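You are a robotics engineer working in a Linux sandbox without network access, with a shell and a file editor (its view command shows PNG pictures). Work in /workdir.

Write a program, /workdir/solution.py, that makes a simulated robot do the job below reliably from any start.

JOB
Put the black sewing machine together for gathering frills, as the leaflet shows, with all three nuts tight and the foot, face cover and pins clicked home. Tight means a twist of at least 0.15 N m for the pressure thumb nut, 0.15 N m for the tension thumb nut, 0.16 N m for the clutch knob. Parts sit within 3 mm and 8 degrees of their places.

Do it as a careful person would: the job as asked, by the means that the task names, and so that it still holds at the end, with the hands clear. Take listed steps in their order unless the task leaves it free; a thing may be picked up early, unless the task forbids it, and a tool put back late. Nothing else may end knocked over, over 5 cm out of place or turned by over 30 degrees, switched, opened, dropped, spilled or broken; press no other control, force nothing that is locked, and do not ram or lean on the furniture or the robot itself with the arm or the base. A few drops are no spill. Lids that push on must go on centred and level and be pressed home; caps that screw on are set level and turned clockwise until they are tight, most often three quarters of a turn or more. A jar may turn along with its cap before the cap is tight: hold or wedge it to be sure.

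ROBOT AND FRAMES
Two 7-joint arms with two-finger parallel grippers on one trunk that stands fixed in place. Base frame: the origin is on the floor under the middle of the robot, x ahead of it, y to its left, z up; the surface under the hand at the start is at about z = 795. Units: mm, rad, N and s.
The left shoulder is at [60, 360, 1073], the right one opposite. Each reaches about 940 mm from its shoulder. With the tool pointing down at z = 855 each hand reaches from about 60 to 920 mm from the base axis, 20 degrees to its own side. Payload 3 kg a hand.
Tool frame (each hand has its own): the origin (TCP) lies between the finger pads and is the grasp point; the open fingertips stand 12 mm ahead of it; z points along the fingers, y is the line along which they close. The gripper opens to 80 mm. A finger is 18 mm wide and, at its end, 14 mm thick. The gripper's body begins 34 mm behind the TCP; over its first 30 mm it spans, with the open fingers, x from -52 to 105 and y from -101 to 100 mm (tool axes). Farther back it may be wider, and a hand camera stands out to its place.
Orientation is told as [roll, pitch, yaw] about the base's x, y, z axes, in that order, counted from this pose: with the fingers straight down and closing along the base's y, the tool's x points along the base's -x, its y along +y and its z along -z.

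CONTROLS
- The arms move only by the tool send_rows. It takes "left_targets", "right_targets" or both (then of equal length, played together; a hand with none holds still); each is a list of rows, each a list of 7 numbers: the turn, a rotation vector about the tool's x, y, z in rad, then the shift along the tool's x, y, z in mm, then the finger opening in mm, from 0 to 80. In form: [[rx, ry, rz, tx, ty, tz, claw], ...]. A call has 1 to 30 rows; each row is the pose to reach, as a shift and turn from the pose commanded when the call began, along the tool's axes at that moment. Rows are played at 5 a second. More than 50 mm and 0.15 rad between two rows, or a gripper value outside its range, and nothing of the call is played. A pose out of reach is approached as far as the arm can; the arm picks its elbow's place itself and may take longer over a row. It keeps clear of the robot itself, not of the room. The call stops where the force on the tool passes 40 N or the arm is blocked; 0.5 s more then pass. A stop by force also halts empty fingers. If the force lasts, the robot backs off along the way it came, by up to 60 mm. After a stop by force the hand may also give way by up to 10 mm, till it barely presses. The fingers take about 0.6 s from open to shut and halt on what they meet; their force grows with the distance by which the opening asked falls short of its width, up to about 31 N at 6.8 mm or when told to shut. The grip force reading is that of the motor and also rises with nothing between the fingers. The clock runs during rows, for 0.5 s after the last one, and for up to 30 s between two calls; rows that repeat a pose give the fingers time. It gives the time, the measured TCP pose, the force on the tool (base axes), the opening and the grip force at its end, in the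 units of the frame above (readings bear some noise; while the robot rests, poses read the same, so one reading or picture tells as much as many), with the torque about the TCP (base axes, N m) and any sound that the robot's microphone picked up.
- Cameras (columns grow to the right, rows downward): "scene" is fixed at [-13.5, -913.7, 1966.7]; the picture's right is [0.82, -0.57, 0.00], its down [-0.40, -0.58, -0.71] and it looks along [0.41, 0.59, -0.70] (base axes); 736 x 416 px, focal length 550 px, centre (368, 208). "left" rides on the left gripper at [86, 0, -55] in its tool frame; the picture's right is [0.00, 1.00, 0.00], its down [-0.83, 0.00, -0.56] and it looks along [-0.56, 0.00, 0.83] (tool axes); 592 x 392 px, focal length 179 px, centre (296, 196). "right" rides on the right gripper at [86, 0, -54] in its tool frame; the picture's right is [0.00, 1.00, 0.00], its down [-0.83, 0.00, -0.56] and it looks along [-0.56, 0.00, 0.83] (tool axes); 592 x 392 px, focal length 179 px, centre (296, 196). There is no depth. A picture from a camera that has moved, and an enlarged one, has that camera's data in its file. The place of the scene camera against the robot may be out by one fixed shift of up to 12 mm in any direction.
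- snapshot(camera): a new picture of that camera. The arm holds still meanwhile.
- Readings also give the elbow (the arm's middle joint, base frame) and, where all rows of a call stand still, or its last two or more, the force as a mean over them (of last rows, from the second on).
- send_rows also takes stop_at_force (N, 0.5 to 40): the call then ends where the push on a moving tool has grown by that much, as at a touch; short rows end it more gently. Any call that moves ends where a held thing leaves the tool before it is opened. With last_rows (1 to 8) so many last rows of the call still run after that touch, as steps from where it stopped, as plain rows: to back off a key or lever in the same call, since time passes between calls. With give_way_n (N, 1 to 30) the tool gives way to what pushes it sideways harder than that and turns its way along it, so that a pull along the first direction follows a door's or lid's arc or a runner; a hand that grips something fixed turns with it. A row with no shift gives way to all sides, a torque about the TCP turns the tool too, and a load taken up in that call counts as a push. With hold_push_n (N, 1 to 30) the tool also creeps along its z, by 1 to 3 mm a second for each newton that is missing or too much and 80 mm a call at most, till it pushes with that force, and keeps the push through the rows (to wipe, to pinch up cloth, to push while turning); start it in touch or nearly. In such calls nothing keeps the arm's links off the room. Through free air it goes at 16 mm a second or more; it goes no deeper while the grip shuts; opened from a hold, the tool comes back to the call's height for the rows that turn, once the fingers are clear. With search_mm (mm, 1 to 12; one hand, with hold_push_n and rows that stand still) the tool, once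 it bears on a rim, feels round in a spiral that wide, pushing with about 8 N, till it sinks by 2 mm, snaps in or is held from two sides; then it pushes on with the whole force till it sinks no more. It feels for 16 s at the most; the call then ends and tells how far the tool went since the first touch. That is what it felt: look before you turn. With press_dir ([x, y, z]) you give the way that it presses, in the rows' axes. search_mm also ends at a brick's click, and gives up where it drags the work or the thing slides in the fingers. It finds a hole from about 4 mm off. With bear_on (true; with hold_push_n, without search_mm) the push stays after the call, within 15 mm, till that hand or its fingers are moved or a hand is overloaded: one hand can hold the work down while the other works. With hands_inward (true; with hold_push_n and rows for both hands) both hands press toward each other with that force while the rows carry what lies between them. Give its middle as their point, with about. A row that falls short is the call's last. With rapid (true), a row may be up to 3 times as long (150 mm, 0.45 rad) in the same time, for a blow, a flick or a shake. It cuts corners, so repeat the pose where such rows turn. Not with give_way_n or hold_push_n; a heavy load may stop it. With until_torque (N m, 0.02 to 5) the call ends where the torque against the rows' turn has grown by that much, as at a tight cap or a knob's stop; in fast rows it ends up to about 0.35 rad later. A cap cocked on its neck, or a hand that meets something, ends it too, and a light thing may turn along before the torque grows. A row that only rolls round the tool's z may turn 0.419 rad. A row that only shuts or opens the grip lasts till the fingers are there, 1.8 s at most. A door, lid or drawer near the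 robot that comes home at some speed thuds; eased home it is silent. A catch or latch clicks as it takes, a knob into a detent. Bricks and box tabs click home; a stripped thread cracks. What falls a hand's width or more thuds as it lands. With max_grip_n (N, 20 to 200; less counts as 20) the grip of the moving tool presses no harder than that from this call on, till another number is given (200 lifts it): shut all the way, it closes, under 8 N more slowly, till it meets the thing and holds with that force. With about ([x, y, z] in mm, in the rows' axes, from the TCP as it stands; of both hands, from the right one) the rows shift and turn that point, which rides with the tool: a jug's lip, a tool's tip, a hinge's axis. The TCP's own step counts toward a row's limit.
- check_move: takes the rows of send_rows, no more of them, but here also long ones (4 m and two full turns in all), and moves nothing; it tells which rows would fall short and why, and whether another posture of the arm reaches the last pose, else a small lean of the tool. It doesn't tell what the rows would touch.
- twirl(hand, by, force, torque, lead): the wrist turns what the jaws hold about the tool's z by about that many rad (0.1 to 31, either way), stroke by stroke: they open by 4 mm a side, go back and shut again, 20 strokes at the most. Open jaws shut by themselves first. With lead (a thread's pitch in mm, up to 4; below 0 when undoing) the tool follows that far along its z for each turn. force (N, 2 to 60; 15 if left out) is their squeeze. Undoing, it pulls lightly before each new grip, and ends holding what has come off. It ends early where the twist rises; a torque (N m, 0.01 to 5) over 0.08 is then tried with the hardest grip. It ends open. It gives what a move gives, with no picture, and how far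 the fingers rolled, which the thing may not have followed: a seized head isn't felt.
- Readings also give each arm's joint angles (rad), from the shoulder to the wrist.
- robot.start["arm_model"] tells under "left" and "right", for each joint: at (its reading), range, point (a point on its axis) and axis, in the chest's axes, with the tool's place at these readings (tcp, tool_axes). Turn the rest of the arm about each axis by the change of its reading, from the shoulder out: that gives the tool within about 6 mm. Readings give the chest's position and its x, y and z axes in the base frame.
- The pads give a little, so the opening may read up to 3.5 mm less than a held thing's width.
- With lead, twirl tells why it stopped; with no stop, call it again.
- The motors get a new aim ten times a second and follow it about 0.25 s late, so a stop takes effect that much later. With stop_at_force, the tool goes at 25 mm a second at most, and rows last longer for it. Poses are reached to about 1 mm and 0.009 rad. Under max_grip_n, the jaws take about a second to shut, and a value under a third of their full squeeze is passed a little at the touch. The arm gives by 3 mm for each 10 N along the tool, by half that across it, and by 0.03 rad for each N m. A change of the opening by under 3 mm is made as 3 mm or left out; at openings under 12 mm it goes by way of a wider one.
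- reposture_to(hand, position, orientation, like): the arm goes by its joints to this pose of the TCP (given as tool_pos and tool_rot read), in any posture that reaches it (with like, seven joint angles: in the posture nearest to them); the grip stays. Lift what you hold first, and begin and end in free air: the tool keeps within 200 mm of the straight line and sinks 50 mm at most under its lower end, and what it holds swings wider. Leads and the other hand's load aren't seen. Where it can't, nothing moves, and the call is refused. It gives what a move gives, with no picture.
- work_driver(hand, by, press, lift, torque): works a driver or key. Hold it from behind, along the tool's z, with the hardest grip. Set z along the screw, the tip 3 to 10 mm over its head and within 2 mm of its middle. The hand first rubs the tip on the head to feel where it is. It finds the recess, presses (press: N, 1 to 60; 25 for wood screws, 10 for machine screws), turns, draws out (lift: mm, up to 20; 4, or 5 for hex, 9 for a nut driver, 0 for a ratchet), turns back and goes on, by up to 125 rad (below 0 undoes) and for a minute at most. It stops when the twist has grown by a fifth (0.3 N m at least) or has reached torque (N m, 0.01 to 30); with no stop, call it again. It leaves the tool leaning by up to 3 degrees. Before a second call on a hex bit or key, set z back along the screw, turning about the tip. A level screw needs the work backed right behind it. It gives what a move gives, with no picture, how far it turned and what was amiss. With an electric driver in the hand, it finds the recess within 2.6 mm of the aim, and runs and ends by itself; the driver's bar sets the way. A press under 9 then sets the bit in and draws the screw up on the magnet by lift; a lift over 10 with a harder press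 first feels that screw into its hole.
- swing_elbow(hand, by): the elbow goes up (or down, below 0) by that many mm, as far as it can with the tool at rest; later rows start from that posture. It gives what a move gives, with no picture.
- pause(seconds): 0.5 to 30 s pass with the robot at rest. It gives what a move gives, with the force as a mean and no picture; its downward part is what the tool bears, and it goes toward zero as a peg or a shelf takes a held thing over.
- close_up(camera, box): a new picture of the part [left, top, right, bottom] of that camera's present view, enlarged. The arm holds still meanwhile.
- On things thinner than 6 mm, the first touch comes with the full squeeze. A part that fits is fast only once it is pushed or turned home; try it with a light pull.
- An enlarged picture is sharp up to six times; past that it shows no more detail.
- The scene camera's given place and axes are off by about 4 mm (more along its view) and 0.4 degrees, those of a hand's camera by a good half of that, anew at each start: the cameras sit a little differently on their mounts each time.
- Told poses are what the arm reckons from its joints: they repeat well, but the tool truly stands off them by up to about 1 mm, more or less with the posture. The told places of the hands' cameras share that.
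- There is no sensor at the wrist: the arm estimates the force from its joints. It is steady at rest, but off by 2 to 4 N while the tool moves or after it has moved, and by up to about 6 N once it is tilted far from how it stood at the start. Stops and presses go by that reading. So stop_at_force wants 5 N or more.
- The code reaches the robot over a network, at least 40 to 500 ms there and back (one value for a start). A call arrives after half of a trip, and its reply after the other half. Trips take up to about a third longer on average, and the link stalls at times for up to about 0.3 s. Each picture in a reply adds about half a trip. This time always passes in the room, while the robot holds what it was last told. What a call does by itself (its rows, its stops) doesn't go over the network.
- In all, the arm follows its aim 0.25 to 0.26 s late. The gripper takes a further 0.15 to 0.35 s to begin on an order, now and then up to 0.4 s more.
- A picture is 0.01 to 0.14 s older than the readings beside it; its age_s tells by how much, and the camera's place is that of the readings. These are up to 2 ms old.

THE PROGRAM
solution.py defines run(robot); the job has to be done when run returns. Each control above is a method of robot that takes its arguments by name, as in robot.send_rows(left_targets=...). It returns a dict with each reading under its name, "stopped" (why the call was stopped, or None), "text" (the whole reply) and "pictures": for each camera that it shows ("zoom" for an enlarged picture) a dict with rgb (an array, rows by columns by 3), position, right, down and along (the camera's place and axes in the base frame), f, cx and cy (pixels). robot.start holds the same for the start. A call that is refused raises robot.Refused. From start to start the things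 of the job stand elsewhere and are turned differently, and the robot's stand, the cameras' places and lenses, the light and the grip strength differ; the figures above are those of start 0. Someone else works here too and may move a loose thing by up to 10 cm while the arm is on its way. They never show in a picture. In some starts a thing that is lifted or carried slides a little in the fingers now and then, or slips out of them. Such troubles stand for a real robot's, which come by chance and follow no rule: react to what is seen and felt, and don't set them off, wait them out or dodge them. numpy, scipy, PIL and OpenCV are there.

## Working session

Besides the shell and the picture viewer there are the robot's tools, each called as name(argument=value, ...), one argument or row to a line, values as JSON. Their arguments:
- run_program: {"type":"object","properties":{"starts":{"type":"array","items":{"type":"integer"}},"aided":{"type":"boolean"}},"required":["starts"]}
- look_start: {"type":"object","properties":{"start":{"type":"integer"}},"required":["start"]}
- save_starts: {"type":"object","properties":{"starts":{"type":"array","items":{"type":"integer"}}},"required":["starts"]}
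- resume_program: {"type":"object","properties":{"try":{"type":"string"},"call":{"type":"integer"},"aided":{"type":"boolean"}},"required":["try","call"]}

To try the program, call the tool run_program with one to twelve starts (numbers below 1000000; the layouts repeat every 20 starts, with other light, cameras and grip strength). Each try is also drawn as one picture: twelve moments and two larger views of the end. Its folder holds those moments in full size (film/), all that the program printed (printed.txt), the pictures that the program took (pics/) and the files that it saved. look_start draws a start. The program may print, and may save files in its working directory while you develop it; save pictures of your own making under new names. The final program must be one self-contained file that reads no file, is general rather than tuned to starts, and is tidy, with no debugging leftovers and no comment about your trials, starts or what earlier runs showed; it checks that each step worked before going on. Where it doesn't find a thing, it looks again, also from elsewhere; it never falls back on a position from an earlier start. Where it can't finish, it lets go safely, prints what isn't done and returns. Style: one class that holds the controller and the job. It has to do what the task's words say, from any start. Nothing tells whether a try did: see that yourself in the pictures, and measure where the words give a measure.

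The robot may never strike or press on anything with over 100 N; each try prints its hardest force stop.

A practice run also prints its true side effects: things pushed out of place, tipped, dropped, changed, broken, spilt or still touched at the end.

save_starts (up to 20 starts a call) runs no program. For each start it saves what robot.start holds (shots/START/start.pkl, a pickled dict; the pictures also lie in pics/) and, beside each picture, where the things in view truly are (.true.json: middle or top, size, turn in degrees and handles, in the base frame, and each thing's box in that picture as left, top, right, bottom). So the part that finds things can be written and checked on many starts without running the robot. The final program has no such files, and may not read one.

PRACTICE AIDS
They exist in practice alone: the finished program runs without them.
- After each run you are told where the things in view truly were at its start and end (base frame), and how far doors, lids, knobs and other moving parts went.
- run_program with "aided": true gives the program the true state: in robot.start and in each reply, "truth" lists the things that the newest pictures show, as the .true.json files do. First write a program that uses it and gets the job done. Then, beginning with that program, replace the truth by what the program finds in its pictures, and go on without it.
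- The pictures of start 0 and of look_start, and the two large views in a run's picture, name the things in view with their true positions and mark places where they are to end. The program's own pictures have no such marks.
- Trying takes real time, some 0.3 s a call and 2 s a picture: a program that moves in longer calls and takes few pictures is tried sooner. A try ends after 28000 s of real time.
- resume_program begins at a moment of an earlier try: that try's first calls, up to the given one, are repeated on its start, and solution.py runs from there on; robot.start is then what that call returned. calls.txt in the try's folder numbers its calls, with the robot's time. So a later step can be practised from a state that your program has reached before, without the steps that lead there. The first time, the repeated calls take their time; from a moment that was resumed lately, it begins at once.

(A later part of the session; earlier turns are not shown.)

```bash
cd /workdir && cat src/c_motion.py src/d_eyes.py
```

```text
class SewingMachineJob:
    """The controller of both arms, their eyes, and the job."""

    def __init__(self, robot):
        self.robot = robot
        self.now = robot.start
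        self.random = np.random.default_rng(0)
        self.arms = {hand: self.read_arm(hand) for hand in HANDS}
        self.claw = {hand: 80.0 for hand in HANDS}
        self.load = {hand: np.zeros((0, 4)) for hand in HANDS}
        self.mount = {hand: np.eye(4) for hand in HANDS}
        self.bias = {hand: np.zeros(7) for hand in HANDS}
        self.lens = {hand: inv(self.tool(hand)) @ camera_pose(self.now["pictures"][hand]) for hand in HANDS}
        self.doubt = {hand: 0 for hand in HANDS}
        self.machine = None
        self.fixed = dict(stand=[box(*spans) for spans in STAND])
        self.parts = {}
        self.tray = None
        self.overviews = []
        self.last_seen = {}
        self.held = {}
        self.done = []
        self.heard = ""
        self.aim = {}
        self.trail = {hand: [] for hand in HANDS}
        self.found = {hand: [PARK] for hand in HANDS}
        self.barred = {hand: np.zeros((0, 7)) for hand in HANDS}
        self.mishaps = {hand: [] for hand in HANDS}
        self.exits = {hand: [] for hand in HANDS}
        self.pinch = {}
        self.shunned = []
        self.refuted = []
        self.doubted = []
        self.taken = {}
        self.resumed = set()

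    # ---------------------------------------------------------------- kinematics

    def read_arm(self, hand):
        """The arm's joints, and balls that cover its links, in the posture of the start."""
        model, chest = self.now["arm_model"][hand], np.array(self.now["chest position"])
        point, axis = model["point"] + chest, unit(model["axis"])
        tool = shift(*(model["tcp"] + chest))
        tool[:3, :3] = Rotation.from_matrix(np.array(model["tool_axes"]).T).as_matrix()
        shoulder, upper, elbow, wrist = point[0], point[2], point[3], point[4]
        forearm = axis[4] * np.sign(axis[4] @ (wrist - elbow))
        inner = axis[5] * (1 if hand == "right" else -1)
        balls = [(0, shoulder - Z * d, 70) for d in (90, 170, 250)]
        balls += [(2, shoulder + axis[1] * d, 62) for d in (-60, 60)]
        balls += [(2, shoulder + (upper - shoulder) * k, 60) for k in (0.3, 0.55, 0.8)]
        balls += [(3, elbow + axis[3] * d, 60) for d in (-55, 0, 55)]
        balls += [(4, wrist - forearm * d, 58) for d in (350, 280, 215)]
        balls += [(5, wrist - forearm * d + inner * 70, 36) for d in (160, 110, 60)]
        balls += [(5, wrist + inner * d, 50) for d in (0, 40, 75)]
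        balls += [(6, apply(tool, (0, 0, z)), 47) for z in (-205, -240)]
        cross = np.array([np.cross(np.eye(3), a) for a in axis])
        link, middle, radius = map(np.array, zip(*balls))
        return dict(at=np.array(model["at"]), limits=np.array(model["range"]).T, point=point, axis=axis,
                    cross=cross, tool=tool, link=link, middle=middle, radius=radius)

    def links(self, hand, q):
        """For each of the postures q, how its eight links stand against the start."""
        arm = self.arms[hand]
        angle = (np.atleast_2d(q) - arm["at"])[..., None, None]
        rot = np.eye(3) + np.sin(angle) * arm["cross"] + (1 - np.cos(angle)) * (arm["cross"] @ arm["cross"])
        links = np.tile(np.eye(4), (len(rot), 8, 1, 1))
        links[:, 1:, :3, :3] = rot
        links[:, 1:, :3, 3] = arm["point"] - (rot @ arm["point"][..., None])[..., 0]
        for i in range(2, 8):
            links[:, i] = links[:, i - 1] @ links[:, i]
        return links

    def solve(self, hand, pose, seeds, rounds=40):
        """Postures near the seeds that put the tool at the pose, and which of them truly do."""
        arm, q = self.arms[hand], np.array(seeds, float, ndmin=2)
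        low, high = arm["limits"]
        for k in range(rounds):
            links = self.links(hand, q)
            tool = links[:, 7] @ arm["tool"]
            axis = (links[:, :7, :3, :3] @ arm["axis"][..., None])[..., 0]
            point = (links[:, :7, :3, :3] @ arm["point"][..., None])[..., 0] + links[:, :7, :3, 3]
            miss = np.c_[(pose[..., :3, 3] - tool[:, :3, 3]) / 300,
                         Rotation.from_matrix(pose[..., :3, :3] @ tool[:, :3, :3].mT).as_rotvec()]
            jacobian = np.concatenate([np.cross(axis, tool[:, None, :3, 3] - point) / 300, axis], 2).mT
            inverse = jacobian.mT @ np.linalg.inv(jacobian @ jacobian.mT + 1e-3 * np.eye(6))
            step = (inverse @ miss[..., None])[..., 0]
            if k < rounds - 4:
                inward = 0.5 * (np.maximum(0, low + 0.45 - q) - np.maximum(0, q - high + 0.45))
                step += inward - (inverse @ jacobian @ inward[..., None])[..., 0]
            q = np.clip(q + step / np.maximum(1, np.abs(step).max(1, keepdims=True) / 0.5), low, high)
        return q, np.abs(miss).max(1) < 0.004

    def joints(self, hand):
        return np.array(self.now[hand + "_joint angles"])

    def screws(self, hand):
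        """For each joint, the twist that the hand gets from a turn of it in the present posture."""
        arm, links = self.arms[hand], self.links(hand, self.joints(hand))[0, :7]
        axis = (links[:, :3, :3] @ arm["axis"][..., None])[..., 0]
        point = (links[:, :3, :3] @ arm["point"][..., None])[..., 0] + links[:, :3, 3]
        return np.c_[axis, np.cross(point, axis)]

    def slant(self, hand):
        """What turns a pose that the arm tells into the true one."""
        return twist(self.bias[hand] @ self.screws(hand))

    def told(self, hand):
        pose = shift(*self.now[hand + "_tool_pos"])
        pose[:3, :3] = Rotation.from_euler("xyz", self.now[hand + "_tool_rot"]).as_matrix()
        return pose @ DOWN

    def tool(self, hand):
        return self.slant(hand) @ self.told(hand)

    # ---------------------------------------------------------------- keeping clear

    def obstacles(self, skip=()):
        boxes = [b for name, boxes in self.fixed.items() if name not in skip for b in boxes]
        return boxes + [self.part_box(part) for name, part in self.parts.items() if name not in skip]

    @contextmanager
    def supposing(self, **changes):
        """For a while, parts stand elsewhere in the map, or with None are gone from it."""
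        parts = self.parts
        self.parts = {name: part for name, part in {**parts, **changes}.items() if part}
        try:
            yield
        finally:
            self.parts = parts

    @staticmethod
    def part_box(part):
        x, y, z = KINDS[part["kind"]]["size"]
        return box((-x, 8 if part["kind"] == "foot" else x), (-y, y), (0, z), part["pose"])

    @staticmethod
    def box_gap(middles, radii, boxes):
        """The least gap between balls (posture, ball, 3) and boxes, for each posture."""
        gap = np.full(len(middles), np.inf)
        for pose, half in boxes:
            out = np.abs((middles - pose[:3, 3]) @ pose[:3, :3]) - half
            apart = np.sqrt((np.maximum(out, 0) ** 2).sum(2)) + np.minimum(out.max(2), 0)
            gap = np.minimum(gap, (apart - radii).min(1))
        return gap

    @staticmethod
    def ball_gap(middles, radii, others, other_radii):
        apart = np.linalg.norm(middles[:, :, None] - others[:, None], axis=3)
        return (apart - radii[:, None] - other_radii).min((1, 2))

    def hand_balls(self, hand, tools, claw=None, fingers=True, load=True):
        """Middles (pose, ball, 3) and radii of the hand and its load at these tool poses."""
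        finger = FINGER + (0, (self.claw[hand] if claw is None else claw) / 2, 0, 0)
        balls = np.vstack([HAND] + [finger, finger * (1, -1, 1, 1)] * fingers + [self.load[hand]] * (fingers and load))
        return spread(tools, balls[:, :3]), balls[:, 3]

    def arm_balls(self, hand, q):
        arm, links = self.arms[hand], self.links(hand, q)
        moved = links[:, arm["link"]]
        middles = (moved[..., :3, :3] @ arm["middle"][..., None])[..., 0] + moved[..., :3, 3]
        return middles, arm["radius"], links[:, 7] @ arm["tool"]

    def gap(self, hand, q, with_hand=True):
        """How far the arm is from the room, the other arm and itself, for each posture."""
        link = self.arms[hand]["link"]
        arm, radii, tools = self.arm_balls(hand, q)
        body, body_radii = self.hand_balls(hand, tools, fingers=with_hand)
        far, far_radii, far_tool = self.arm_balls(other(hand), self.joints(other(hand)) if with_hand else PARK)
        far_body, far_body_radii = self.hand_balls(other(hand), far_tool)
        far = np.hstack([far, far_body[:, ::3]])
        far_radii = np.r_[far_radii + 25 * (link > 0), far_body_radii[::3] + 40]
        outer = np.hstack([arm[:, link >= 5], body]), np.r_[radii[link >= 5], body_radii]
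        fore = (link == 4) | (link == 5) & (radii < 40)
        gaps = [self.box_gap(arm[:, link > 2], radii[link > 2], self.obstacles()),
                self.ball_gap(*outer, arm[:, link <= 2], radii[link <= 2] + 30),
                self.ball_gap(body[:, :len(HAND) - 2], body_radii[:len(HAND) - 2], arm[:, fore], radii[fore]),
                self.ball_gap(np.hstack([arm, body[:, ::3]]), np.r_[radii, body_radii[::3]], far, far_radii),
                self.box_gap(body, body_radii, self.obstacles() if with_hand else self.fixed["stand"])]
        barred = (np.abs(np.atleast_2d(q)[:, None] - self.barred[hand]).max(2) < 0.2).any(1)
        return np.where(barred, -1, np.min(gaps, axis=0))

    def inland(self, hand, q):
        """How far the tool is inside the table's front and left edges, for each posture."""
        x, y, _ = (inv(self.machine) @ self.links(hand, q)[:, 7] @ self.arms[hand]["tool"])[:, :3, 3].T
        return np.minimum(x - TABLE_FRONT, TABLE_LEFT - y)

    def hand_gap(self, hand, way, claw=None, skip=()):
        """How close the hand comes to anything on its way; its fingers may touch the things to skip."""
        poses = way[:1] + [p for a, b in zip(way, way[1:]) for p in self.between(a, b, 15, 0.3)]
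        fingers = self.box_gap(*self.hand_balls(hand, poses, claw, load=False), self.obstacles(skip))
        return min(fingers.min(), self.box_gap(*self.hand_balls(hand, poses, fingers=False), self.obstacles()).min())

    # ---------------------------------------------------------------- planning

    def seeds(self, count):
        return USUAL + self.random.uniform(-1, 1, (count, 7)) * (1.8, 1.2, 1.8, 0.7, 2.4, 1.2, 2.6)

    def posture(self, hand, poses, wide=False):
        """The best posture at the first pose from which the arm can run through the others, and its cost."""
        low, high = self.arms[hand]["limits"]
        start, found = self.joints(hand), np.array(self.found[hand])
        tools = self.links(hand, found)[:, 7] @ self.arms[hand]["tool"]
        alike = np.linalg.norm((tools - poses[0]) * (100, 100, 100, 1), axis=(1, 2)).argsort()[:4]
        seeds = [start, found[alike], self.seeds(32)] + [self.random.uniform(low, high, (300, 7))] * wide
        first, good = self.solve(hand, poses[0], np.vstack(seeds))
        first = q = first[good]
        gap, room = np.full(len(q), np.inf), np.full(len(q), np.inf)
        for pose in [poses[0]] + [p for a, b in zip(poses, poses[1:]) for p in self.between(a, b, 60, 0.5)]:
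            if len(q):
                q, good = self.solve(hand, pose, q, 7)
                gap = np.minimum(gap, np.where(good, self.gap(hand, q, with_hand=False), -np.inf))
                room = np.minimum(room, np.minimum(q - low, high - q).min(1))
        cost = (0.25 * np.linalg.norm((first - start) * (1, 1, 1, 1, 0.7, 0.7, 0.4), axis=1)
                + 0.3 * np.linalg.norm((first - USUAL) * (0.8, 1, 0.8, 0, 0.8, 0, 0.2), axis=1)
                + np.maximum(0, 60 - gap) / 15 + np.maximum(0, 14 - gap) + 8 * np.maximum(0, 0.3 - room)
                + 3 * (first[:, 5] < 0.15))
        cost[(gap < 0) | (room < 0.05)] = np.inf
        if not np.isfinite(cost).any():
            return None, np.inf
        self.found[hand] = self.found[hand][-600:] + [first[cost.argmin()]]
        return first[cost.argmin()], cost.min()

    def slack(self, hand, poses):
        """By how much the stretched arm is longer than it needs to be, for each pose of the tool."""
        x, y, z, _ = (inv(poses) @ np.r_[self.arms[hand]["point"][0], 1]).T
        return 716 - np.hypot(np.hypot(x, y) - 88, z + 210)

    def choose(self, hand, ways, claw=None, skip=(), need=0.6):
        """Of several ways (lists of tool poses) the best one that is clear, as cost, way and first posture."""
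        gaps = np.array([self.hand_gap(hand, way, claw, skip) if self.slack(hand, way).min() > 0 else -np.inf for way in ways])
        best = np.inf, None, None
        for wide in (False, True):
            for k in np.argsort(-gaps)[:40]:
                misses = [untwist(inv(pose) @ ways[k][1 % len(ways[k])]) for pose in self.mishaps[hand]]
                tight = max(0, 20 - gaps[k]) / 6 + 4 * sum(np.abs(miss / (0.4, 0.4, 0.4, 60, 60, 110)).max() < 1 for miss in misses)
                if gaps[k] >= need and tight + 1.2 < best[0]:
                    q, cost = self.posture(hand, ways[k], wide)
                    if cost + tight < best[0]:
                        best = cost + tight, ways[k], q
            if best[0] < 6:
                break
        return best

    @staticmethod
    def between(a, b, step, angle):
        """Poses on the straight way from a to b, b included."""
        way = untwist(inv(a) @ b)
        count = int(max(1, np.ceil(np.linalg.norm(way[3:]) / step), np.ceil(np.linalg.norm(way[:3]) / angle)))
        return [a @ twist(way * k / count) for k in range(1, count + 1)]

    def route(self, hand, goal, over_table):
        """Postures that lead to the goal with straight runs of the joints clear of everything."""
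        def gap(q):
            return np.minimum(self.gap(hand, q), self.inland(hand, q) - 10) if over_table else self.gap(hand, q)

        start = self.joints(hand)
        ends = gap([start, goal])

        def free(a, b):
            q = np.linspace(a, b, int(np.abs(b - a).max() / 0.04) + 2)
            need = [end - 3 + 50 * np.maximum(0, np.abs(q - at).max(1) - 0.1) for end, at in zip(ends, (start, goal))]
            need = np.minimum(20, np.min(need, axis=0))
            return all((gap(q[k::4]) >= need[k::4]).all() for k in (2, 0, 1, 3) if len(q) > k)

        def drawn(q, back, height):
            tool = self.links(hand, q)[0, 7] @ self.arms[hand]["tool"] @ shift(z=-back)
            moved, good = self.solve(hand, shift(z=max(0, height - tool[2, 3])) @ tool, q, 15)
            return moved[0] if good[0] else q

        def shortest(path):
            if len(path) < 3:
                return path
            far = next(k for k in range(len(path) - 1, 0, -1) if k == 1 or free(path[0], path[k]))
            return path[:1] + shortest(path[far:])

        def tightened(path):
            for k in [*range(1, len(path) - 1)] * 3:
< truncated lines 280-363 >
...ove(hand, self.slant(hand) @ pose, 15)
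            a = q
            if self.now["stopped"]:
                self.bar(hand, a)
                raise RuntimeError(f"the {hand} arm was stopped on its way")
            self.aim[hand] = pose
            if np.abs(self.joints(hand) - a).max() > 0.5 and not (last and np.abs(b - a).max() <= 1e-6):
                self.bar(hand, a)
                return False
        return True

    def bar(self, hand, q):
        """Keeps later plans away from a posture that the arm did not take as asked."""
        if np.abs(q - PARK).max() > 0.25:
            self.barred[hand] = np.vstack([self.barred[hand][-7:], q])

    def mishap(self, hand, what):
        """Ends the present attempt, and lets later plans prefer other poses of this hand."""
        self.mishaps[hand] = self.mishaps[hand][-5:] + [self.tool(hand)]
        self.bar(hand, (self.trail[hand] or [PARK])[-1])
        raise RuntimeError(f"the {hand} hand {what}")

    def withdraw(self, hand):
        """Backs the hand out of a tight place by the way that it came in, without turning it."""
        while self.exits[hand]:
            place = self.exits[hand].pop()[:3, 3]
            if not any(self.slide(hand, place - self.tool(hand)[:3, 3], step, stop_at_force=25) for step in (8, 3)):
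                raise RuntimeError(f"the {hand} hand is caught")

    def may_go(self, hand, pose, need=10):
        """Whether the tool can go straight to the pose and keep so far from everything."""
        q = self.joints(hand)
        for between in self.between(self.tool(hand), pose, 25, 0.3):
            q, good = self.solve(hand, between, q, 8)
            if not good[0] or self.gap(hand, q)[0] < need or self.slack(hand, between) < 0:
                return False
        return True

    def park(self, hand):
        if np.abs(self.joints(hand) - PARK).max() > 0.3 and not self.travel(hand, PARK):
            raise RuntimeError(f"the {hand} arm has no free way back")

    def play(self, hand, rows, **options):
        """Sends rows (turn and shift) and keeps track of the pose that the arm is told to hold."""
        here = self.aim.get(hand, self.told(hand))
        targets = [[*map(float, row), self.claw[hand]] for row in rows]
        stopped = self.call("send_rows", hand, **{hand + "_targets": targets}, **options)["stopped"]
        way = np.array(rows[-1], float)
        if "out of reach" in self.now["text"] and np.linalg.norm((here @ twist(way) - self.told(hand))[:3, 3]) > 4:
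            self.mishap(hand, "fell short")
        if stopped and "row's line" in stopped and way[3:].any():
            way *= (inv(here) @ self.told(hand))[:3, 3] @ way[3:] / (way[3:] @ way[3:])
        elif stopped or "hold_push_n" in options:
            return not stopped
        self.aim[hand] = here @ twist(way)
        return not stopped

    def move(self, hand, pose, step=30, **options):
        """Moves the tool straight to the pose; tells whether it got there without a stop."""
        here = self.aim.get(hand, self.told(hand))
        rows = [untwist(inv(here) @ p) for p in self.between(here, inv(self.slant(hand)) @ pose, step, 0.12)]
        return self.play(hand, rows[:30], **options) and (len(rows) <= 30 or self.move(hand, pose, step, **options))

    def slide(self, hand, vector, step=30, **options):
        """Shifts the tool by the vector, in rows of so many mm; tells whether it got there without a stop."""
        return self.move(hand, shift(*vector) @ self.slant(hand) @ self.aim.get(hand, self.told(hand)), step, **options)

    def reach(self, hand, pose, step=30, **options):
        """Moves the tool to the pose and takes out what it then misses by."""
        if not self.move(hand, pose, step, **options):
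            self.mishap(hand, "met something")
        miss = untwist(inv(self.tool(hand)) @ pose)
        size = np.linalg.norm(miss * (50, 50, 50, 1, 1, 1))
        if size > 5:
            self.mishap(hand, "fell short")
        if size > 0.25:
            self.play(hand, [miss])

    def press(self, hand, way, force, rows=10, **options):
        """Presses along the way with this force for so many rows."""
        way = self.tool(hand)[:3, :3].T @ way
        self.play(hand, np.zeros((rows, 6)), hold_push_n=force, press_dir=way.tolist(), **options)

    def grip(self, hand, claw):
        """Sets the opening of the fingers, which may first have to come off the table; gives what it then is."""
        self.claw[hand] = float(claw)
        if not self.play(hand, np.zeros((2, 6))):
            self.slide(hand, -self.tool(hand)[:3, 2])
            self.play(hand, np.zeros((2, 6)))
        return self.now[hand + "_opening"]

    # ---------------------------------------------------------------- seeing

    def shoot(self, hand, point, span):
        """An enlarged picture that is so many mm high round the point."""
        whole = self.robot.start["pictures"][hand]
        middle = np.array([whole["cx"], whole["cy"]])
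        local = apply(inv(self.eye(hand)), point)
        half = middle * np.clip(whole["f"] * span / 2 / local[2] / middle[1], 1 / 6, 1)
        centre = np.clip(middle + whole["f"] * local[:2] / local[2], half, 2 * middle - half)
        zoom = self.robot.close_up(camera=hand, box=[*map(float, centre - half), *map(float, centre + half)])
        zoom = zoom["pictures"]["zoom"]
        view = dict(hand=hand, rgb=np.asarray(zoom["rgb"], np.float32), told=camera_pose(zoom), f=zoom["f"],
                    screws=self.screws(hand), centre=np.array([zoom["cx"], zoom["cy"]]) - 0.5)
        return dict(self.corrected(view), point=point, span=span, change=np.ones(view["rgb"].shape[:2], np.float32))

    def corrected(self, view):
        hand = view["hand"]
        return dict(view, pose=twist(self.bias[hand] @ view["screws"]) @ view["told"] @ self.mount[hand])

    def eye(self, hand):
        return self.tool(hand) @ self.lens[hand] @ self.mount[hand]

    def face(self, hand, point, offsets, rolls=range(0, 360, 45)):
        """Brings the camera to the first of these offsets from the point that it can take, looking at it."""
        for offset in offsets:
            along = -unit(offset)
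            right = unit(np.cross(along, X + Z))
            camera = shift(*np.add(point, offset))
            camera[:3, :3] = np.c_[right, np.cross(along, right), along]
            ways = [[camera @ turn(Z, roll) @ turn(X, -15) @ inv(self.lens[hand])] for roll in rolls]
            cost, _, q = self.choose(hand, ways, need=20)
            if cost < 8 and self.travel(hand, q):
                return True
        return False

    @staticmethod
    def gilding(points, middles):
        """1 where these points of the bed lie on one of the diamonds, else 0."""
        x, y = np.moveaxis(np.abs(points[..., None, :2] - middles[:, :2]), -1, 0)
        return ((np.abs(x + y - 5.1) < 1.7) | (np.hypot(x, y - 8.1) < 1.6)).any(-1).astype(np.float32)

    def match_bed(self, views):
        """The machine's pose that best fits the black bed's front edge and its diamonds, and the score."""
        origin = shift(-80, 0, 0)
        points = plane(origin, (40, 210), 2)
        off_bed = (points[..., 0] < -89) | (np.abs(points[..., 1]) > 180)
        pattern = cv2.GaussianBlur(0.6 * off_bed + 1.5 * self.gilding(points, DIAMONDS), (0, 0), 0.8)
        best = 0, None
        for yaw in range(-10, 11):
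            frame = shift(460, 150, BED_HEIGHT) @ turn(Z, yaw)
            points = plane(frame, (260, 620), 2)
            seen = np.fmax.reduce([yellowness(sample(view, points)) for view in views])
            seen = np.nan_to_num(seen, nan=np.nanmean(seen) / 2)
            match = cv2.matchTemplate(seen, pattern.astype(np.float32), cv2.TM_CCOEFF_NORMED)
            if match.max() > best[0]:
                corner = np.unravel_index(match.argmax(), match.shape)
                frame[:3, 3] = points[tuple(np.add(corner, np.array(pattern.shape) // 2))]
                best = match.max(), frame @ inv(origin)
        return best

    def find_diamonds(self, view):
        """The diamonds that the view shows, as their places on the bed and their pixels."""
        middle = shift(0, 48, 0)
        rows = cv2.GaussianBlur(self.gilding(plane(middle, (80, 140), 1), DIAMONDS), (0, 0), 1)
        seen = np.nan_to_num(np.clip(yellowness(sample(view, plane(self.machine @ middle, (104, 164), 1))), 0, 80))
        match = cv2.matchTemplate(seen - cv2.blur(seen, (15, 15)), rows, cv2.TM_CCORR)
        match *= 1 - (plane(np.eye(4), (24, 24), 1) ** 2).sum(-1) / 1000
        bed = self.machine @ shift(*np.subtract(np.unravel_index(match.argmax(), match.shape), 24))
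        mark = cv2.GaussianBlur(self.gilding(plane(np.eye(4), (8, 8), 1 / 3), np.zeros((1, 3))), (0, 0), 1.5)
        found = []
        for diamond in DIAMONDS:
            seen = yellowness(sample(view, plane(bed @ shift(*diamond), (14, 14), 1 / 3)))
            if not seen.std() > 4:
                continue
            match = cv2.matchTemplate(seen, mark, cv2.TM_CCOEFF_NORMED)
            i, j = np.unravel_index(match.argmax(), match.shape)
            if match[i, j] > 0.78 and 0 < min(i, j) and max(i, j) < len(match) - 1:
                peak = [k + (a - c) / (2 * (a - 2 * b + c)) for k, (a, b, c) in
                        ((i, match[i - 1:i + 2, j]), (j, match[i, j - 1:j + 2]))]
                offset = np.r_[(np.array(peak) - len(match) // 2) / 3, 0]
                found.append([*diamond, *project(view, apply(bed, diamond + offset))])
        return np.array(found)

    def adjust(self, sightings):
        """Fits the machine's pose, the cameras' seats and the joints' zeros to the diamonds seen.

        Gives how far each sighting then misses.
        """
        guess = self.machine
        scatter = np.tile(np.repeat([0.004, 2.0, 0.0012], (3, 3, 7)), 2)

        def misses(x):
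            self.machine = guess @ twist([0, 0, *x[:4]])
            for hand, own in zip(HANDS, x[4:].reshape(2, 13)):
                self.mount[hand], self.bias[hand] = twist(own[:6]), own[6:]
            out = []
            for view, found in sightings:
                view, points = self.corrected(view), apply(self.machine, found[:, :3])
                out.append((project(view, points) - found[:, 3:]) * apply(inv(view["pose"]), points)[:, 2:] / view["f"])
            return out

        def weighted(x):
            return np.concatenate([x[4:] / scatter, [(guess[2, 3] + x[3] - BED_HEIGHT) / 2]]
                                  + [miss.ravel() / 0.06 / np.sqrt(len(miss)) for miss in misses(x)])

        fit = least_squares(weighted, np.zeros(30), loss="soft_l1", x_scale="jac")
        return np.array([np.median(np.linalg.norm(miss, axis=1)) for miss in misses(fit.x)])

    def find_machine(self):
        """Finds the machine roughly, from high above."""
        self.fixed["unknown"] = [box((200, 1500), (-1500, 1500), (0, 1045))]
        views = []
        for x, y in ((480, -30), (480, 330), (400, 150), (600, 450), (600, 150), (600, -150)):
            hand = HANDS[y < 200]
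            if self.face(hand, (x, y, BED_HEIGHT), [(-40, 0, 520), (-120, 0, 480)]):
                views.append(self.shoot(hand, (x, y, BED_HEIGHT), 560))
            if len(views) > 1:
                score, self.machine = self.match_bed(views)
                if score > 0.5:
                    break
        else:
            raise RuntimeError("the machine was not found")
        del self.fixed["unknown"]
        self.fixed["leaflet"] = [box((70, 460), (-690, -70), (TABLE, 210), self.machine)]
        self.set_furniture()

    def set_furniture(self):
        self.fixed["machine"] = [box(*spans, self.machine) for spans in MACHINE]
        self.fixed["room"] = [box(*spans, self.machine) for spans in ROOM]

    def calibrate(self):
        """Looks at the bed's diamonds from many sides with each hand, and fits machine and hands to them."""
        sightings = []
        for hand, side in (("left", 1), ("right", -1)):
            looks = [((-30, 0, 250), (0, 180)), ((-70, 30 * side, 250), (90, -90)), ((-130, 0, 270), (180, 135, 225)),
                     ((-170, 0, 150), range(0, 360, 45)), ((-70, 170 * side, 160), range(0, 360, 45)),
                     ((70, 150, 280) if side > 0 else (60, -40, 370), (0, 90, 180, 270))]
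            for offset, rolls in looks:
                point = apply(self.machine, (-71 + 50 * (offset[0] > 0), 48, 0))
                if self.face(hand, point, [offset, np.multiply(offset, 1.3)], rolls):
                    first = all(view["hand"] != hand for view, _ in sightings)
                    view = self.shoot(hand, point, 280 if first else 190)
                    found = self.find_diamonds(view)
                    if len(found) > 4:
                        sightings.append((view, found))
                        misses = self.adjust(sightings)
                        if misses.max() > 1.5:
                            sightings.pop(misses.argmax())
        if len(sightings) < 3:
            raise RuntimeError("the machine's bed is not seen well enough")
        self.adjust(sightings)
        self.doubt = {hand: max(0, 4 - sum(view["hand"] == hand for view, _ in sightings)) for hand in HANDS}
        self.set_furniture()

    def find_leaflet(self):
        """Finds the leaflet, which stands in the arms' way, by its white margin."""
        point = apply(self.machine, (200, -420, 40))
        if self.face("right", point, [(-260, 0, 430), (-330, 0, 400), (-330, 120, 400)]):
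            score, pose = self.match_leaflet([self.shoot("right", point, 700)])
            if score > 0.3:
                self.fixed["leaflet"] = [box((0, 40), (-216, 216), (0, 308), pose @ LEAFLET_SLOPE),
                                         box((130, 300), (-216, 216), (0, 200), pose)]

    def match_leaflet(self, views):
        edges = outline([(305, -213), (0, -213), (0, 213), (305, 213), (305, -213)], 0, 30)
        inside, outside = (apply(LEAFLET_SLOPE @ turn(Y, -90), edges[:, :3] + k * edges[:, 3:]) for k in (4, -8))
        papers = [self.tint(cv2.blur(view["rgb"], (3, 3)), "steel") * np.minimum(1, view["rgb"][..., 1] / 120)
                  for view in views]
        pose = self.machine @ shift(190, -390, TABLE)
        for step in (6, 1.5):
            places = plane(pose, (25 * step, 30 * step), step).reshape(-1, 1, 3)
            tries = []
            for yaw in np.arange(-20, 21) * step / 3:
                spin = pose[:3, :3] @ turn(Z, yaw)[:3, :3]
                score = sum(np.nan_to_num(sample(view, places + inside @ spin.T, paper)
                                          - sample(view, places + outside @ spin.T, paper)).mean(1)
                            for view, paper in zip(views, papers))
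                tries.append((score.max(), score.argmax(), yaw))
            score, place, yaw = max(tries)
            pose = pose @ turn(Z, yaw)
            pose[:3, 3] = places[place, 0]
        return score, pose
```

```bash
cd /workdir && sed -n 276,368p src/c_motion.py; cat src/e_parts.py
```

```text
            return path[:1] + shortest(path[far:])

        def tightened(path):
            for k in [*range(1, len(path) - 1)] * 3:
                a, b, c = path[k - 1:k + 2]
                pulled = (b + share * (toward - b) for share in (0.6, 0.3) for toward in ((a + c) / 2, a, c))
                path[k] = next((q for q in pulled if free(a, q) and free(q, c)), b)
            return shortest(path)

        if free(start, goal):
            return [start, goal]
        trees = [[[start]], [[goal]]]
        low, high = self.arms[hand]["limits"] + np.array([[0.1], [-0.1]])
        aims = [drawn(q, 0, 1130) for q in (start, goal, (start + goal) / 2)] + [PARK]
        near = [drawn(q, back, 0) for back in (50, 120) for q in (goal, start, (start + goal) / 2)] * (hand in self.held)
        first = near + aims + self.trail[hand][::-1] + aims
        for k in range(300 if over_table else 900):
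            scatter = min(1.2, 0.15 + k / 200)
            aim = first[k] if k < len(first) else np.clip(aims[k % 4] + self.random.normal(0, scatter, 7), low, high)
            if gap(aim)[0] < 20:
                continue
            joined = []
            for tree in trees:
                closest = sorted(tree, key=lambda path: np.linalg.norm(path[-1] - aim))[:2]
                path = next((path for path in closest if free(path[-1], aim)), None)
                if path:
                    tree.append(path + [aim])
                    joined.append(tree[-1])
            if len(joined) == 2:
                path = shortest(joined[0] + joined[1][-2::-1])
                return tightened(path) if hand in self.held else path
        return None

    # ---------------------------------------------------------------- moving

    def call(self, control, hand, **arguments):
        self.aim.pop(hand, None)
        if control != "send_rows":
            arguments["hand"] = hand
        self.now = getattr(self.robot, control)(**arguments)
        self.heard += str(self.now.get("heard", ""))
        if hand in self.held and self.now[hand + "_opening"] < self.pinch[hand] - 3.5:
            self.let_go(hand, None)
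            self.grip(hand, self.pinch[hand] + 5)
            raise RuntimeError("it slipped out of the fingers")
        return self.now

    def plain(self, hand, a, b):
        """Whether reposture_to will run the joints straight from a to b."""
        tools = self.links(hand, np.linspace(a, b, 9))[:, 7] @ self.arms[hand]["tool"]
        places = tools[:, :3, 3]
        upright = (tools[:, :3, :3] @ tools[0, 2, :3])[:, 2].min() > np.cos(np.radians(16))
        return (np.linalg.norm(places - np.linspace(places[0], places[-1], 9), axis=1).max() < 120
                and places[:, 2].min() > places[[0, -1], 2].min() - 30 and np.abs(b - a)[:6].max() < 1.6
                and (upright or not len(self.load[hand])))

    def travel(self, hand, goal):
        """Takes the arm to the posture through free air, with the other arm out of the way."""
        self.withdraw(hand)
        if goal is not PARK:
            self.park(other(hand))
        for _ in range(4):
            path = hand in self.held and self.route(hand, goal, True) or self.route(hand, goal, False)
            if path is None:
                return False
            self.trail[hand] = [] if goal is PARK else (self.trail[hand] + path)[-12:]
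            if all(self.run_joints(hand, a, b, b is goal) for a, b in zip(path, path[1:])):
                return True
        return False

    def run_joints(self, hand, a, b, last):
        """Runs the joints straight from a to b, piece by piece; tells whether the arm followed."""
        longest = np.inf
        while (rest := np.abs(b - a).max()) > 1e-6:
            share = next(k for k in min(1, longest / rest) * 0.85 ** np.arange(40) if self.plain(hand, a, a + (b - a) * k))
            q = a + (b - a) * share
            pose = self.links(hand, q)[0, 7] @ self.arms[hand]["tool"]
            try:
                self.call("reposture_to", hand, position=pose[:3, 3].tolist(),
                          orientation=roll_pitch_yaw(pose @ DOWN), like=q.tolist())
            except self.robot.Refused:
                if share * rest > 0.4:
                    longest = 0.7 * share * rest
                    continue
                if not self.may_go(hand, pose, min(10, self.gap(hand, [a, q]).min() - 5)):
                    self.bar(hand, q)
                    return False
                self.move(hand, self.slant(hand) @ pose, 15)
            a = q
            if self.now["stopped"]:
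                self.bar(hand, a)
                raise RuntimeError(f"the {hand} arm was stopped on its way")
            self.aim[hand] = pose

    @staticmethod
    def blotch(view, pose):
        """How many mm a pixel of the view covers at the pose."""
        return np.linalg.norm(pose[:3, 3] - view["pose"][:3, 3]) / view["f"]

    def scan(self, view, kind, frame, half):
        """The places within so far of the frame's origin where the view looks most like a part of this kind."""
        model, lying = KINDS[kind], "around" in KINDS[kind]
        level = (model["face"] if lying else model["edges"][0])[0, 2]
        reach = np.hypot(*model["size"][:2]) + 9 * lying
        step = max(0.5, 0.9 * self.blotch(view, frame), reach / 60)
        points = plane(frame @ shift(z=level), np.add(half, reach + step), step)
        border = round(reach / step) + 1
        rows, columns = np.array(points.shape[:2]) - 2 * border

        def mean(image, places, weights=None):
            """For each place of the part, the mean of the image at these points of it."""
            corners = np.round(apply(spin, places[:, :3])[:, :2] / step).astype(int) + border
            weights = np.ones(len(places), np.float32) if weights is None else weights
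            return sum(image[i:i + rows, j:j + columns] * w for (i, j), w in zip(corners, weights)).real / len(places)

        if lying:
            odd = np.nan_to_num(sample(view, points, self.oddness(view, frame)))
        else:
            edges, seen = np.vstack([e for e in model["edges"] if abs(e[0, 2] - level) < 2]), sample(view, points)
            gx, gy = (np.nan_to_num(cv2.Sobel(vivid(seen), cv2.CV_32F, *d)) for d in ((0, 1), (1, 0)))
            field = ((gx + 1j * gy) ** 2).sum(2) / ((gx ** 2 + gy ** 2).sum(2) + 25)
            tint = np.nan_to_num(self.tint(seen, model["colour"]) * sample(view, points, view["change"])).astype(np.float32)
        period = model.get("period", 0)
        best, best_yaw = np.zeros((rows, columns), np.float32), np.zeros((rows, columns))
        for yaw in np.arange(0, period or 1, np.clip(150 * step / reach, 5 * lying, 10) if period else 1):
            spin = turn(Z, yaw)
            if lying:
                score = mean(odd, model["face"][::2]) - mean(odd, model["around"][::2])
            else:
                across = (apply(spin, edges[:, 3:]) @ (1, -1j, 0)).astype(np.complex64)
                score = mean(field, edges, across ** 2) * (0.3 + 0.7 * mean(tint, model["face"][::2]))
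            best_yaw[score > best] = yaw
            best = np.maximum(best, score)
        peaks = np.argwhere((best == ndimage.maximum_filter(best, int(20 / step))) & (best > (0.45 if lying else 0.15)))
        peaks = sorted(map(tuple, peaks), key=lambda peak: -best[peak])
        return [(best[peak], frame @ shift(*(np.array(peak) - (rows // 2, columns // 2)) * step) @ turn(Z, best_yaw[peak]))
                for peak in peaks[:40 if lying else 16 if "of" in model else 6]]

    def on_bed(self, pose):
        return pose[2, 3] > self.machine[2, 3] - 20

    def oddness(self, view, pose):
        """From 0 to 1, how much each pixel stands out from the ground at the pose: new, and on the table not wood."""
        if self.on_bed(pose):
            return view["change"]
        hue = -np.diff(np.log(cv2.GaussianBlur(view["rgb"], (0, 0), max(0.5, 0.7 / self.blotch(view, pose))) + 10), axis=2)
        wood = np.median(hue[hue.sum(2) >= min(0.45, hue.sum(2).max())], axis=0)
        return np.clip(np.linalg.norm((hue - wood) / np.float32((0.16, 0.3)), axis=2) - 0.25, 0, view["change"])

    @staticmethod
    def tint(rgb, colour):
        """From 0 to 1, how well these pixels fit the colour."""
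        red, green, blue = np.moveaxis(rgb + 8, -1, 0)
        grey = np.clip((blue / red - 0.62) / 0.16, 0, 1)
        if colour == "brass":
            yellow = np.clip((green - blue) / red / 0.15 - 1.6, 0, 1) * np.clip((green / red - 0.62) / 0.1, 0, 1)
            return np.maximum(yellow, np.clip((green - 230) / 20, 0, 1))
        if colour == "red":
            return np.clip((0.68 - green / red) / 0.08, 0, 1) * np.clip((blue / green - 0.75) / 0.1, 0, 1)
        return grey * np.clip((200 - green) / 40, 0, 1) if colour == "black" else grey

    def contrasts(self, view, kind, poses):
        """The change of colour across and along each of the part's edge points, for each of the poses."""
        edges, reach, out = np.vstack(KINDS[kind]["edges"]), max(0.3, self.blotch(view, poses[0])), []
        for way in (edges[:, 3:], np.cross(Z, edges[:, 3:])):
            a, b = (vivid(sample(view, spread(poses, edges[:, :3] + side * way))) for side in (-reach, reach))
            out.append(np.nan_to_num(((a - b) ** 2).sum(2)))
        return out

    def likeness(self, view, kind, poses):
        """For each of the poses, how well the part fits the view, up to 1."""
        model, poses = KINDS[kind], np.reshape(poses, (-1, 4, 4))
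        if "around" in model:
            odd = self.oddness(view, poses[0])
            face, around = (np.nan_to_num(sample(view, spread(poses, model[points][:, :3]), odd), nan=unseen).mean(1)
                            for points, unseen in (("face", 0), ("around", 1)))
            return face - around
        across, along = self.contrasts(view, kind, poses)
        return ((across - along) / (across + along + 1.2)).mean(1)

    def settle(self, view, kind, pose):
        """The pose nearby at which the part fits the view best, and how well, from 0 to 1."""
        model = KINDS[kind]
        swing = 1 / max(model["size"][:2])
        freedoms = [np.r_[0, 0, 0, X], np.r_[0, 0, 0, Y]] + [np.r_[swing * Z, 0, 0, 0]] * ("period" in model)
        steps = np.stack(np.meshgrid(*[(0, -1, 1, -2, 2)] * len(freedoms)), -1).reshape(-1, len(freedoms)) @ freedoms
        for size in np.array([1, 1, 0.5, 0.25, 0.1]) * max(0.8 if "around" in model else 0.4, self.blotch(view, pose)):
            poses = pose @ np.array([twist(step * size) for step in steps])
            if "around" in model:
                pose = poses[self.likeness(view, kind, poses).argmax()]
            else:
                across, along = self.contrasts(view, kind, poses)
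                pose = poses[(across ** 0.25 - 0.5 * along ** 0.25).sum(1).argmax()]
        if "around" in model:
            return 0.8 * self.likeness(view, kind, pose)[0], pose
        tint = np.nan_to_num(self.tint(sample(view, spread([pose], model["face"][:, :3])), model["colour"]))
        return self.likeness(view, kind, pose)[0] * (0.3 + 0.7 * tint.mean()), pose

    def ground(self, kind, point):
        """The frame at about the point in which a part of this kind would stand: on the bed, tray or table."""
        x, y, z = apply(inv(self.machine), point)
        if z > -20:
            return self.machine @ shift(x, y, 0)
        on_stand = "tray" in KINDS[kind]
        on_tray = on_stand if self.tray is None else (np.abs(apply(inv(self.tray), point)[:2]) < (95, 57)).all()
        return self.machine @ shift(x, y, TABLE + on_tray * (TRAY_HEIGHT if on_stand else TRAY_FLOOR))

    def in_sight(self, eye, pose):
        """Whether the place is on the table, with nothing fixed or fitted between it and the camera."""
        x, y, _ = apply(inv(self.machine), pose[:3, 3])
        ray = np.linspace(pose[:3, 3] + 8 * Z, eye[:3, 3], 60)
        return TABLE_FRONT < x and y > -690 and self.box_gap(ray[None], 0, self.obstacles([*self.loose(), "tray"]))[0] > 4

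    def identify(self, view, point, kinds):
        """The part, of one of these kinds, that the view shows at the point. Clear edges count more than a patch."""
        found = [(0, dict(score=0))]
        for kind in kinds:
            for _, pose in self.scan(view, kind, self.ground(kind, point), (14, 14))[:1]:
                score, pose = self.settle(view, kind, pose)
                weight = 1.5 if kind == "wheel" else 1.3 if score > 0.58 and "edges" in KINDS[kind] else 1
                found.append((-weight * score, dict(kind=kind, pose=pose, score=score)))
        return min(found, key=cheapest)[1]

    def loose(self):
        return {name: part for name, part in self.parts.items() if name not in self.done}

    def known(self, point):
        """The name of the loose part that is known to stand at the point."""
        return next((name for name, part in self.loose().items()
                     if self.box_gap(np.r_[point[:2], part["pose"][2, 3] + 1][None, None], 0, [self.part_box(part)]) < 3), None)

    def note(self, part):
        """Enters a sighting, unless there are better ones of its place or kind, or it is faint and has failed twice."""
        kind, place = part["kind"], part["pose"][:3, 3]
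        rival = self.known(place)
        if rival and self.parts[rival]["score"] > part["score"] - 0.3 * (self.parts[rival]["kind"] == "wheel"):
            return
        failures = sum(false["kind"] == kind and np.linalg.norm(false["pose"][:3, 3] - place) < 10 for false in self.refuted)
        if failures > (5 if part["score"] > 0.7 else 1):
            return
        self.parts.pop(rival, None)
        names = [name for name in NAMES if NAMES[name] == KINDS[kind].get("of", kind) and name not in self.done]
        name = min(names, key=lambda name: self.parts[name]["score"] if name in self.parts else 0, default=None)
        former = self.parts.get(name, dict(kind=kind, score=0))
        if name and former["score"] < part["score"] and ("of" in KINDS[former["kind"]] or "of" not in KINDS[kind]):
            self.parts[name] = part

    def examine(self, view, lost=None):
        """Looks closely at all in this view of the table that may be a part.

        A lost part is also looked for on the bed and lying on its side. That counts less where no earlier view shows
        it to be new, and so does a mere patch on the bed, which mirrors things.
        """
        kinds, zooms, seen = LOOSE + (toppled(lost) if lost else []), [], []
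        own = [kind for kind in kinds if lost and KINDS[kind].get("of", kind) == NAMES[lost]]
        fields = [(kind, self.ground(kind, view["point"]), (0.7 * view["span"],) * 2) for kind in kinds]
        fields += [(kind, self.machine, (85, 176)) for kind in own]
        hints = [(score + (kind == "wheel" and score > 0.4), pose) for kind, frame, half in fields
                 for score, pose in self.scan(view, kind, frame, half) if score > 0.3 and self.in_sight(view["pose"], pose)]
        for _, pose in sorted(hints, key=lambda hint: -hint[0]):
            place, name = pose[:3, 3], self.known(pose[:3, 3])
            if name and self.parts[name]["score"] > 0.6 or any(np.linalg.norm(place - p) < 18 for p in seen):
                continue
            seen.append(place)
            zoom = next((z for z in zooms if (np.abs(project(z, place) - z["rgb"].shape[1::-1] * np.array(0.5)) < 90).all()), None)
            if zoom is None:
                zoom = self.shoot(view["hand"], place, 170)
                zoom["change"] = np.nan_to_num(sample(view, rays(zoom), view["change"]), nan=1)
                zooms.append(zoom)
            part = self.identify(zoom, place, own if self.on_bed(pose) else kinds)
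            if part["score"] > 0.42 and self.in_sight(view["pose"], part["pose"]):
                model = KINDS[part["kind"]]
                doubt = 0.2 * (view["change"].all() and (self.on_bed(pose) or "of" in model))
                if part["score"] > 0.42 + doubt and not (lost and self.over_seat(lost, part["pose"])):
                    self.note(dict(part, score=part["score"] - doubt - 0.15 * (self.on_bed(pose) and "around" in model)))

    def over_seat(self, name, pose):
        """Whether the part, at this pose, is on its seat or right before it."""
        x, y, z = apply(inv(self.seat(name)), pose[:3, 3])
        return np.hypot(x, y) < 20 and -20 < z < STEPS[name]["meets"] + 60

    def look_over(self, hand, point, height=430, slant=0, lost=None):
        """Looks down on the table round the point and enters the parts in the map; gives the view, if it gets one."""
        toward = unit(np.r_[self.arms[hand]["point"][0, :2] - point[:2], 0])
        if not self.face(hand, point, [height * Z + toward * (slant + d) for d in (0, 50, 100, 150, -slant)]):
            return None
        view = dict(self.shoot(hand, point, height), posture=self.trail[hand][-1])
        self.examine(view, lost)
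        return view

    def survey(self):
        """Maps the parts, and keeps the views, with the parts blotted out, to tell later what is new."""
        views = [self.look_over(hand, apply(self.machine, (x, y, TABLE)))
                 for k, (hand, x, y) in enumerate(SURVEY + SECOND_SURVEY)
                 if k < len(SURVEY) or any(name not in self.parts for name in NAMES if NAMES[name] != "pin")]
        self.overviews = [view for view in views if view]
        for view in self.overviews:
            for pose, half in map(self.part_box, self.parts.values()):
                radius = (np.linalg.norm(half) + 4) / self.blotch(view, pose)
                cv2.circle(view["rgb"], np.clip(project(view, pose[:3, 3]), -999, 9999).astype(int), int(radius), (0, 0, 255), -1)
        self.place_tray()

    def look_round(self, name):
        """Takes the survey's views again, beginning where the part was last, till it is among what is new in one.

        A faint sighting counts only after some more looks have shown nothing better.
        """
        last = self.last_seen.get(name, self.machine)[:3, 3]
        for k, before in enumerate(sorted(self.overviews, key=lambda view: np.linalg.norm(view["point"] - last))):
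            if self.travel(before["hand"], before["posture"]):
                view = self.shoot(before["hand"], before["point"], before["span"])
                self.examine(dict(view, change=change(view, before)), name)
            if name in self.parts and self.parts[name]["score"] > 0.66 - 0.05 * k:
                break
        self.place_tray()

    def place_tray(self):
        """Places the tray, and the pins that stand in it, by the felts and the washer."""
        if not all(name in self.parts for name in ("felt 1", "felt 2")):
            return
        a, b = (self.parts[name]["pose"][:3, 3] for name in ("felt 1", "felt 2"))
        if abs(np.linalg.norm(a - b) - 55) > 4:
            return
        ahead = self.parts["washer"]["pose"][:3, 3] - a if self.tray is None and "washer" in self.parts else None
        ahead = -Y if ahead is None and self.tray is None else self.tray[:3, 0] if ahead is None else ahead
        x, y, _ = (a - b) * np.sign((a - b) @ ahead)
        self.tray = shift(*(a + b) / 2) @ turn(Z, np.degrees(np.arctan2(y, x))) @ shift(37.5, -30, 0)
        self.fixed["tray"] = [box((-95, 95), (-57, 57), (-TRAY_HEIGHT, -6), self.tray)]
        self.fixed["cups"] = [box((x - 8, x + 8), (22, 38), (-6, 20), self.tray) for x in (35, 71)]
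        for name, x in (("pin 1", 35), ("pin 2", 71)):
            if name not in self.taken:
                self.parts[name] = placed("pin", self.tray @ shift(x, 30, -7))
```

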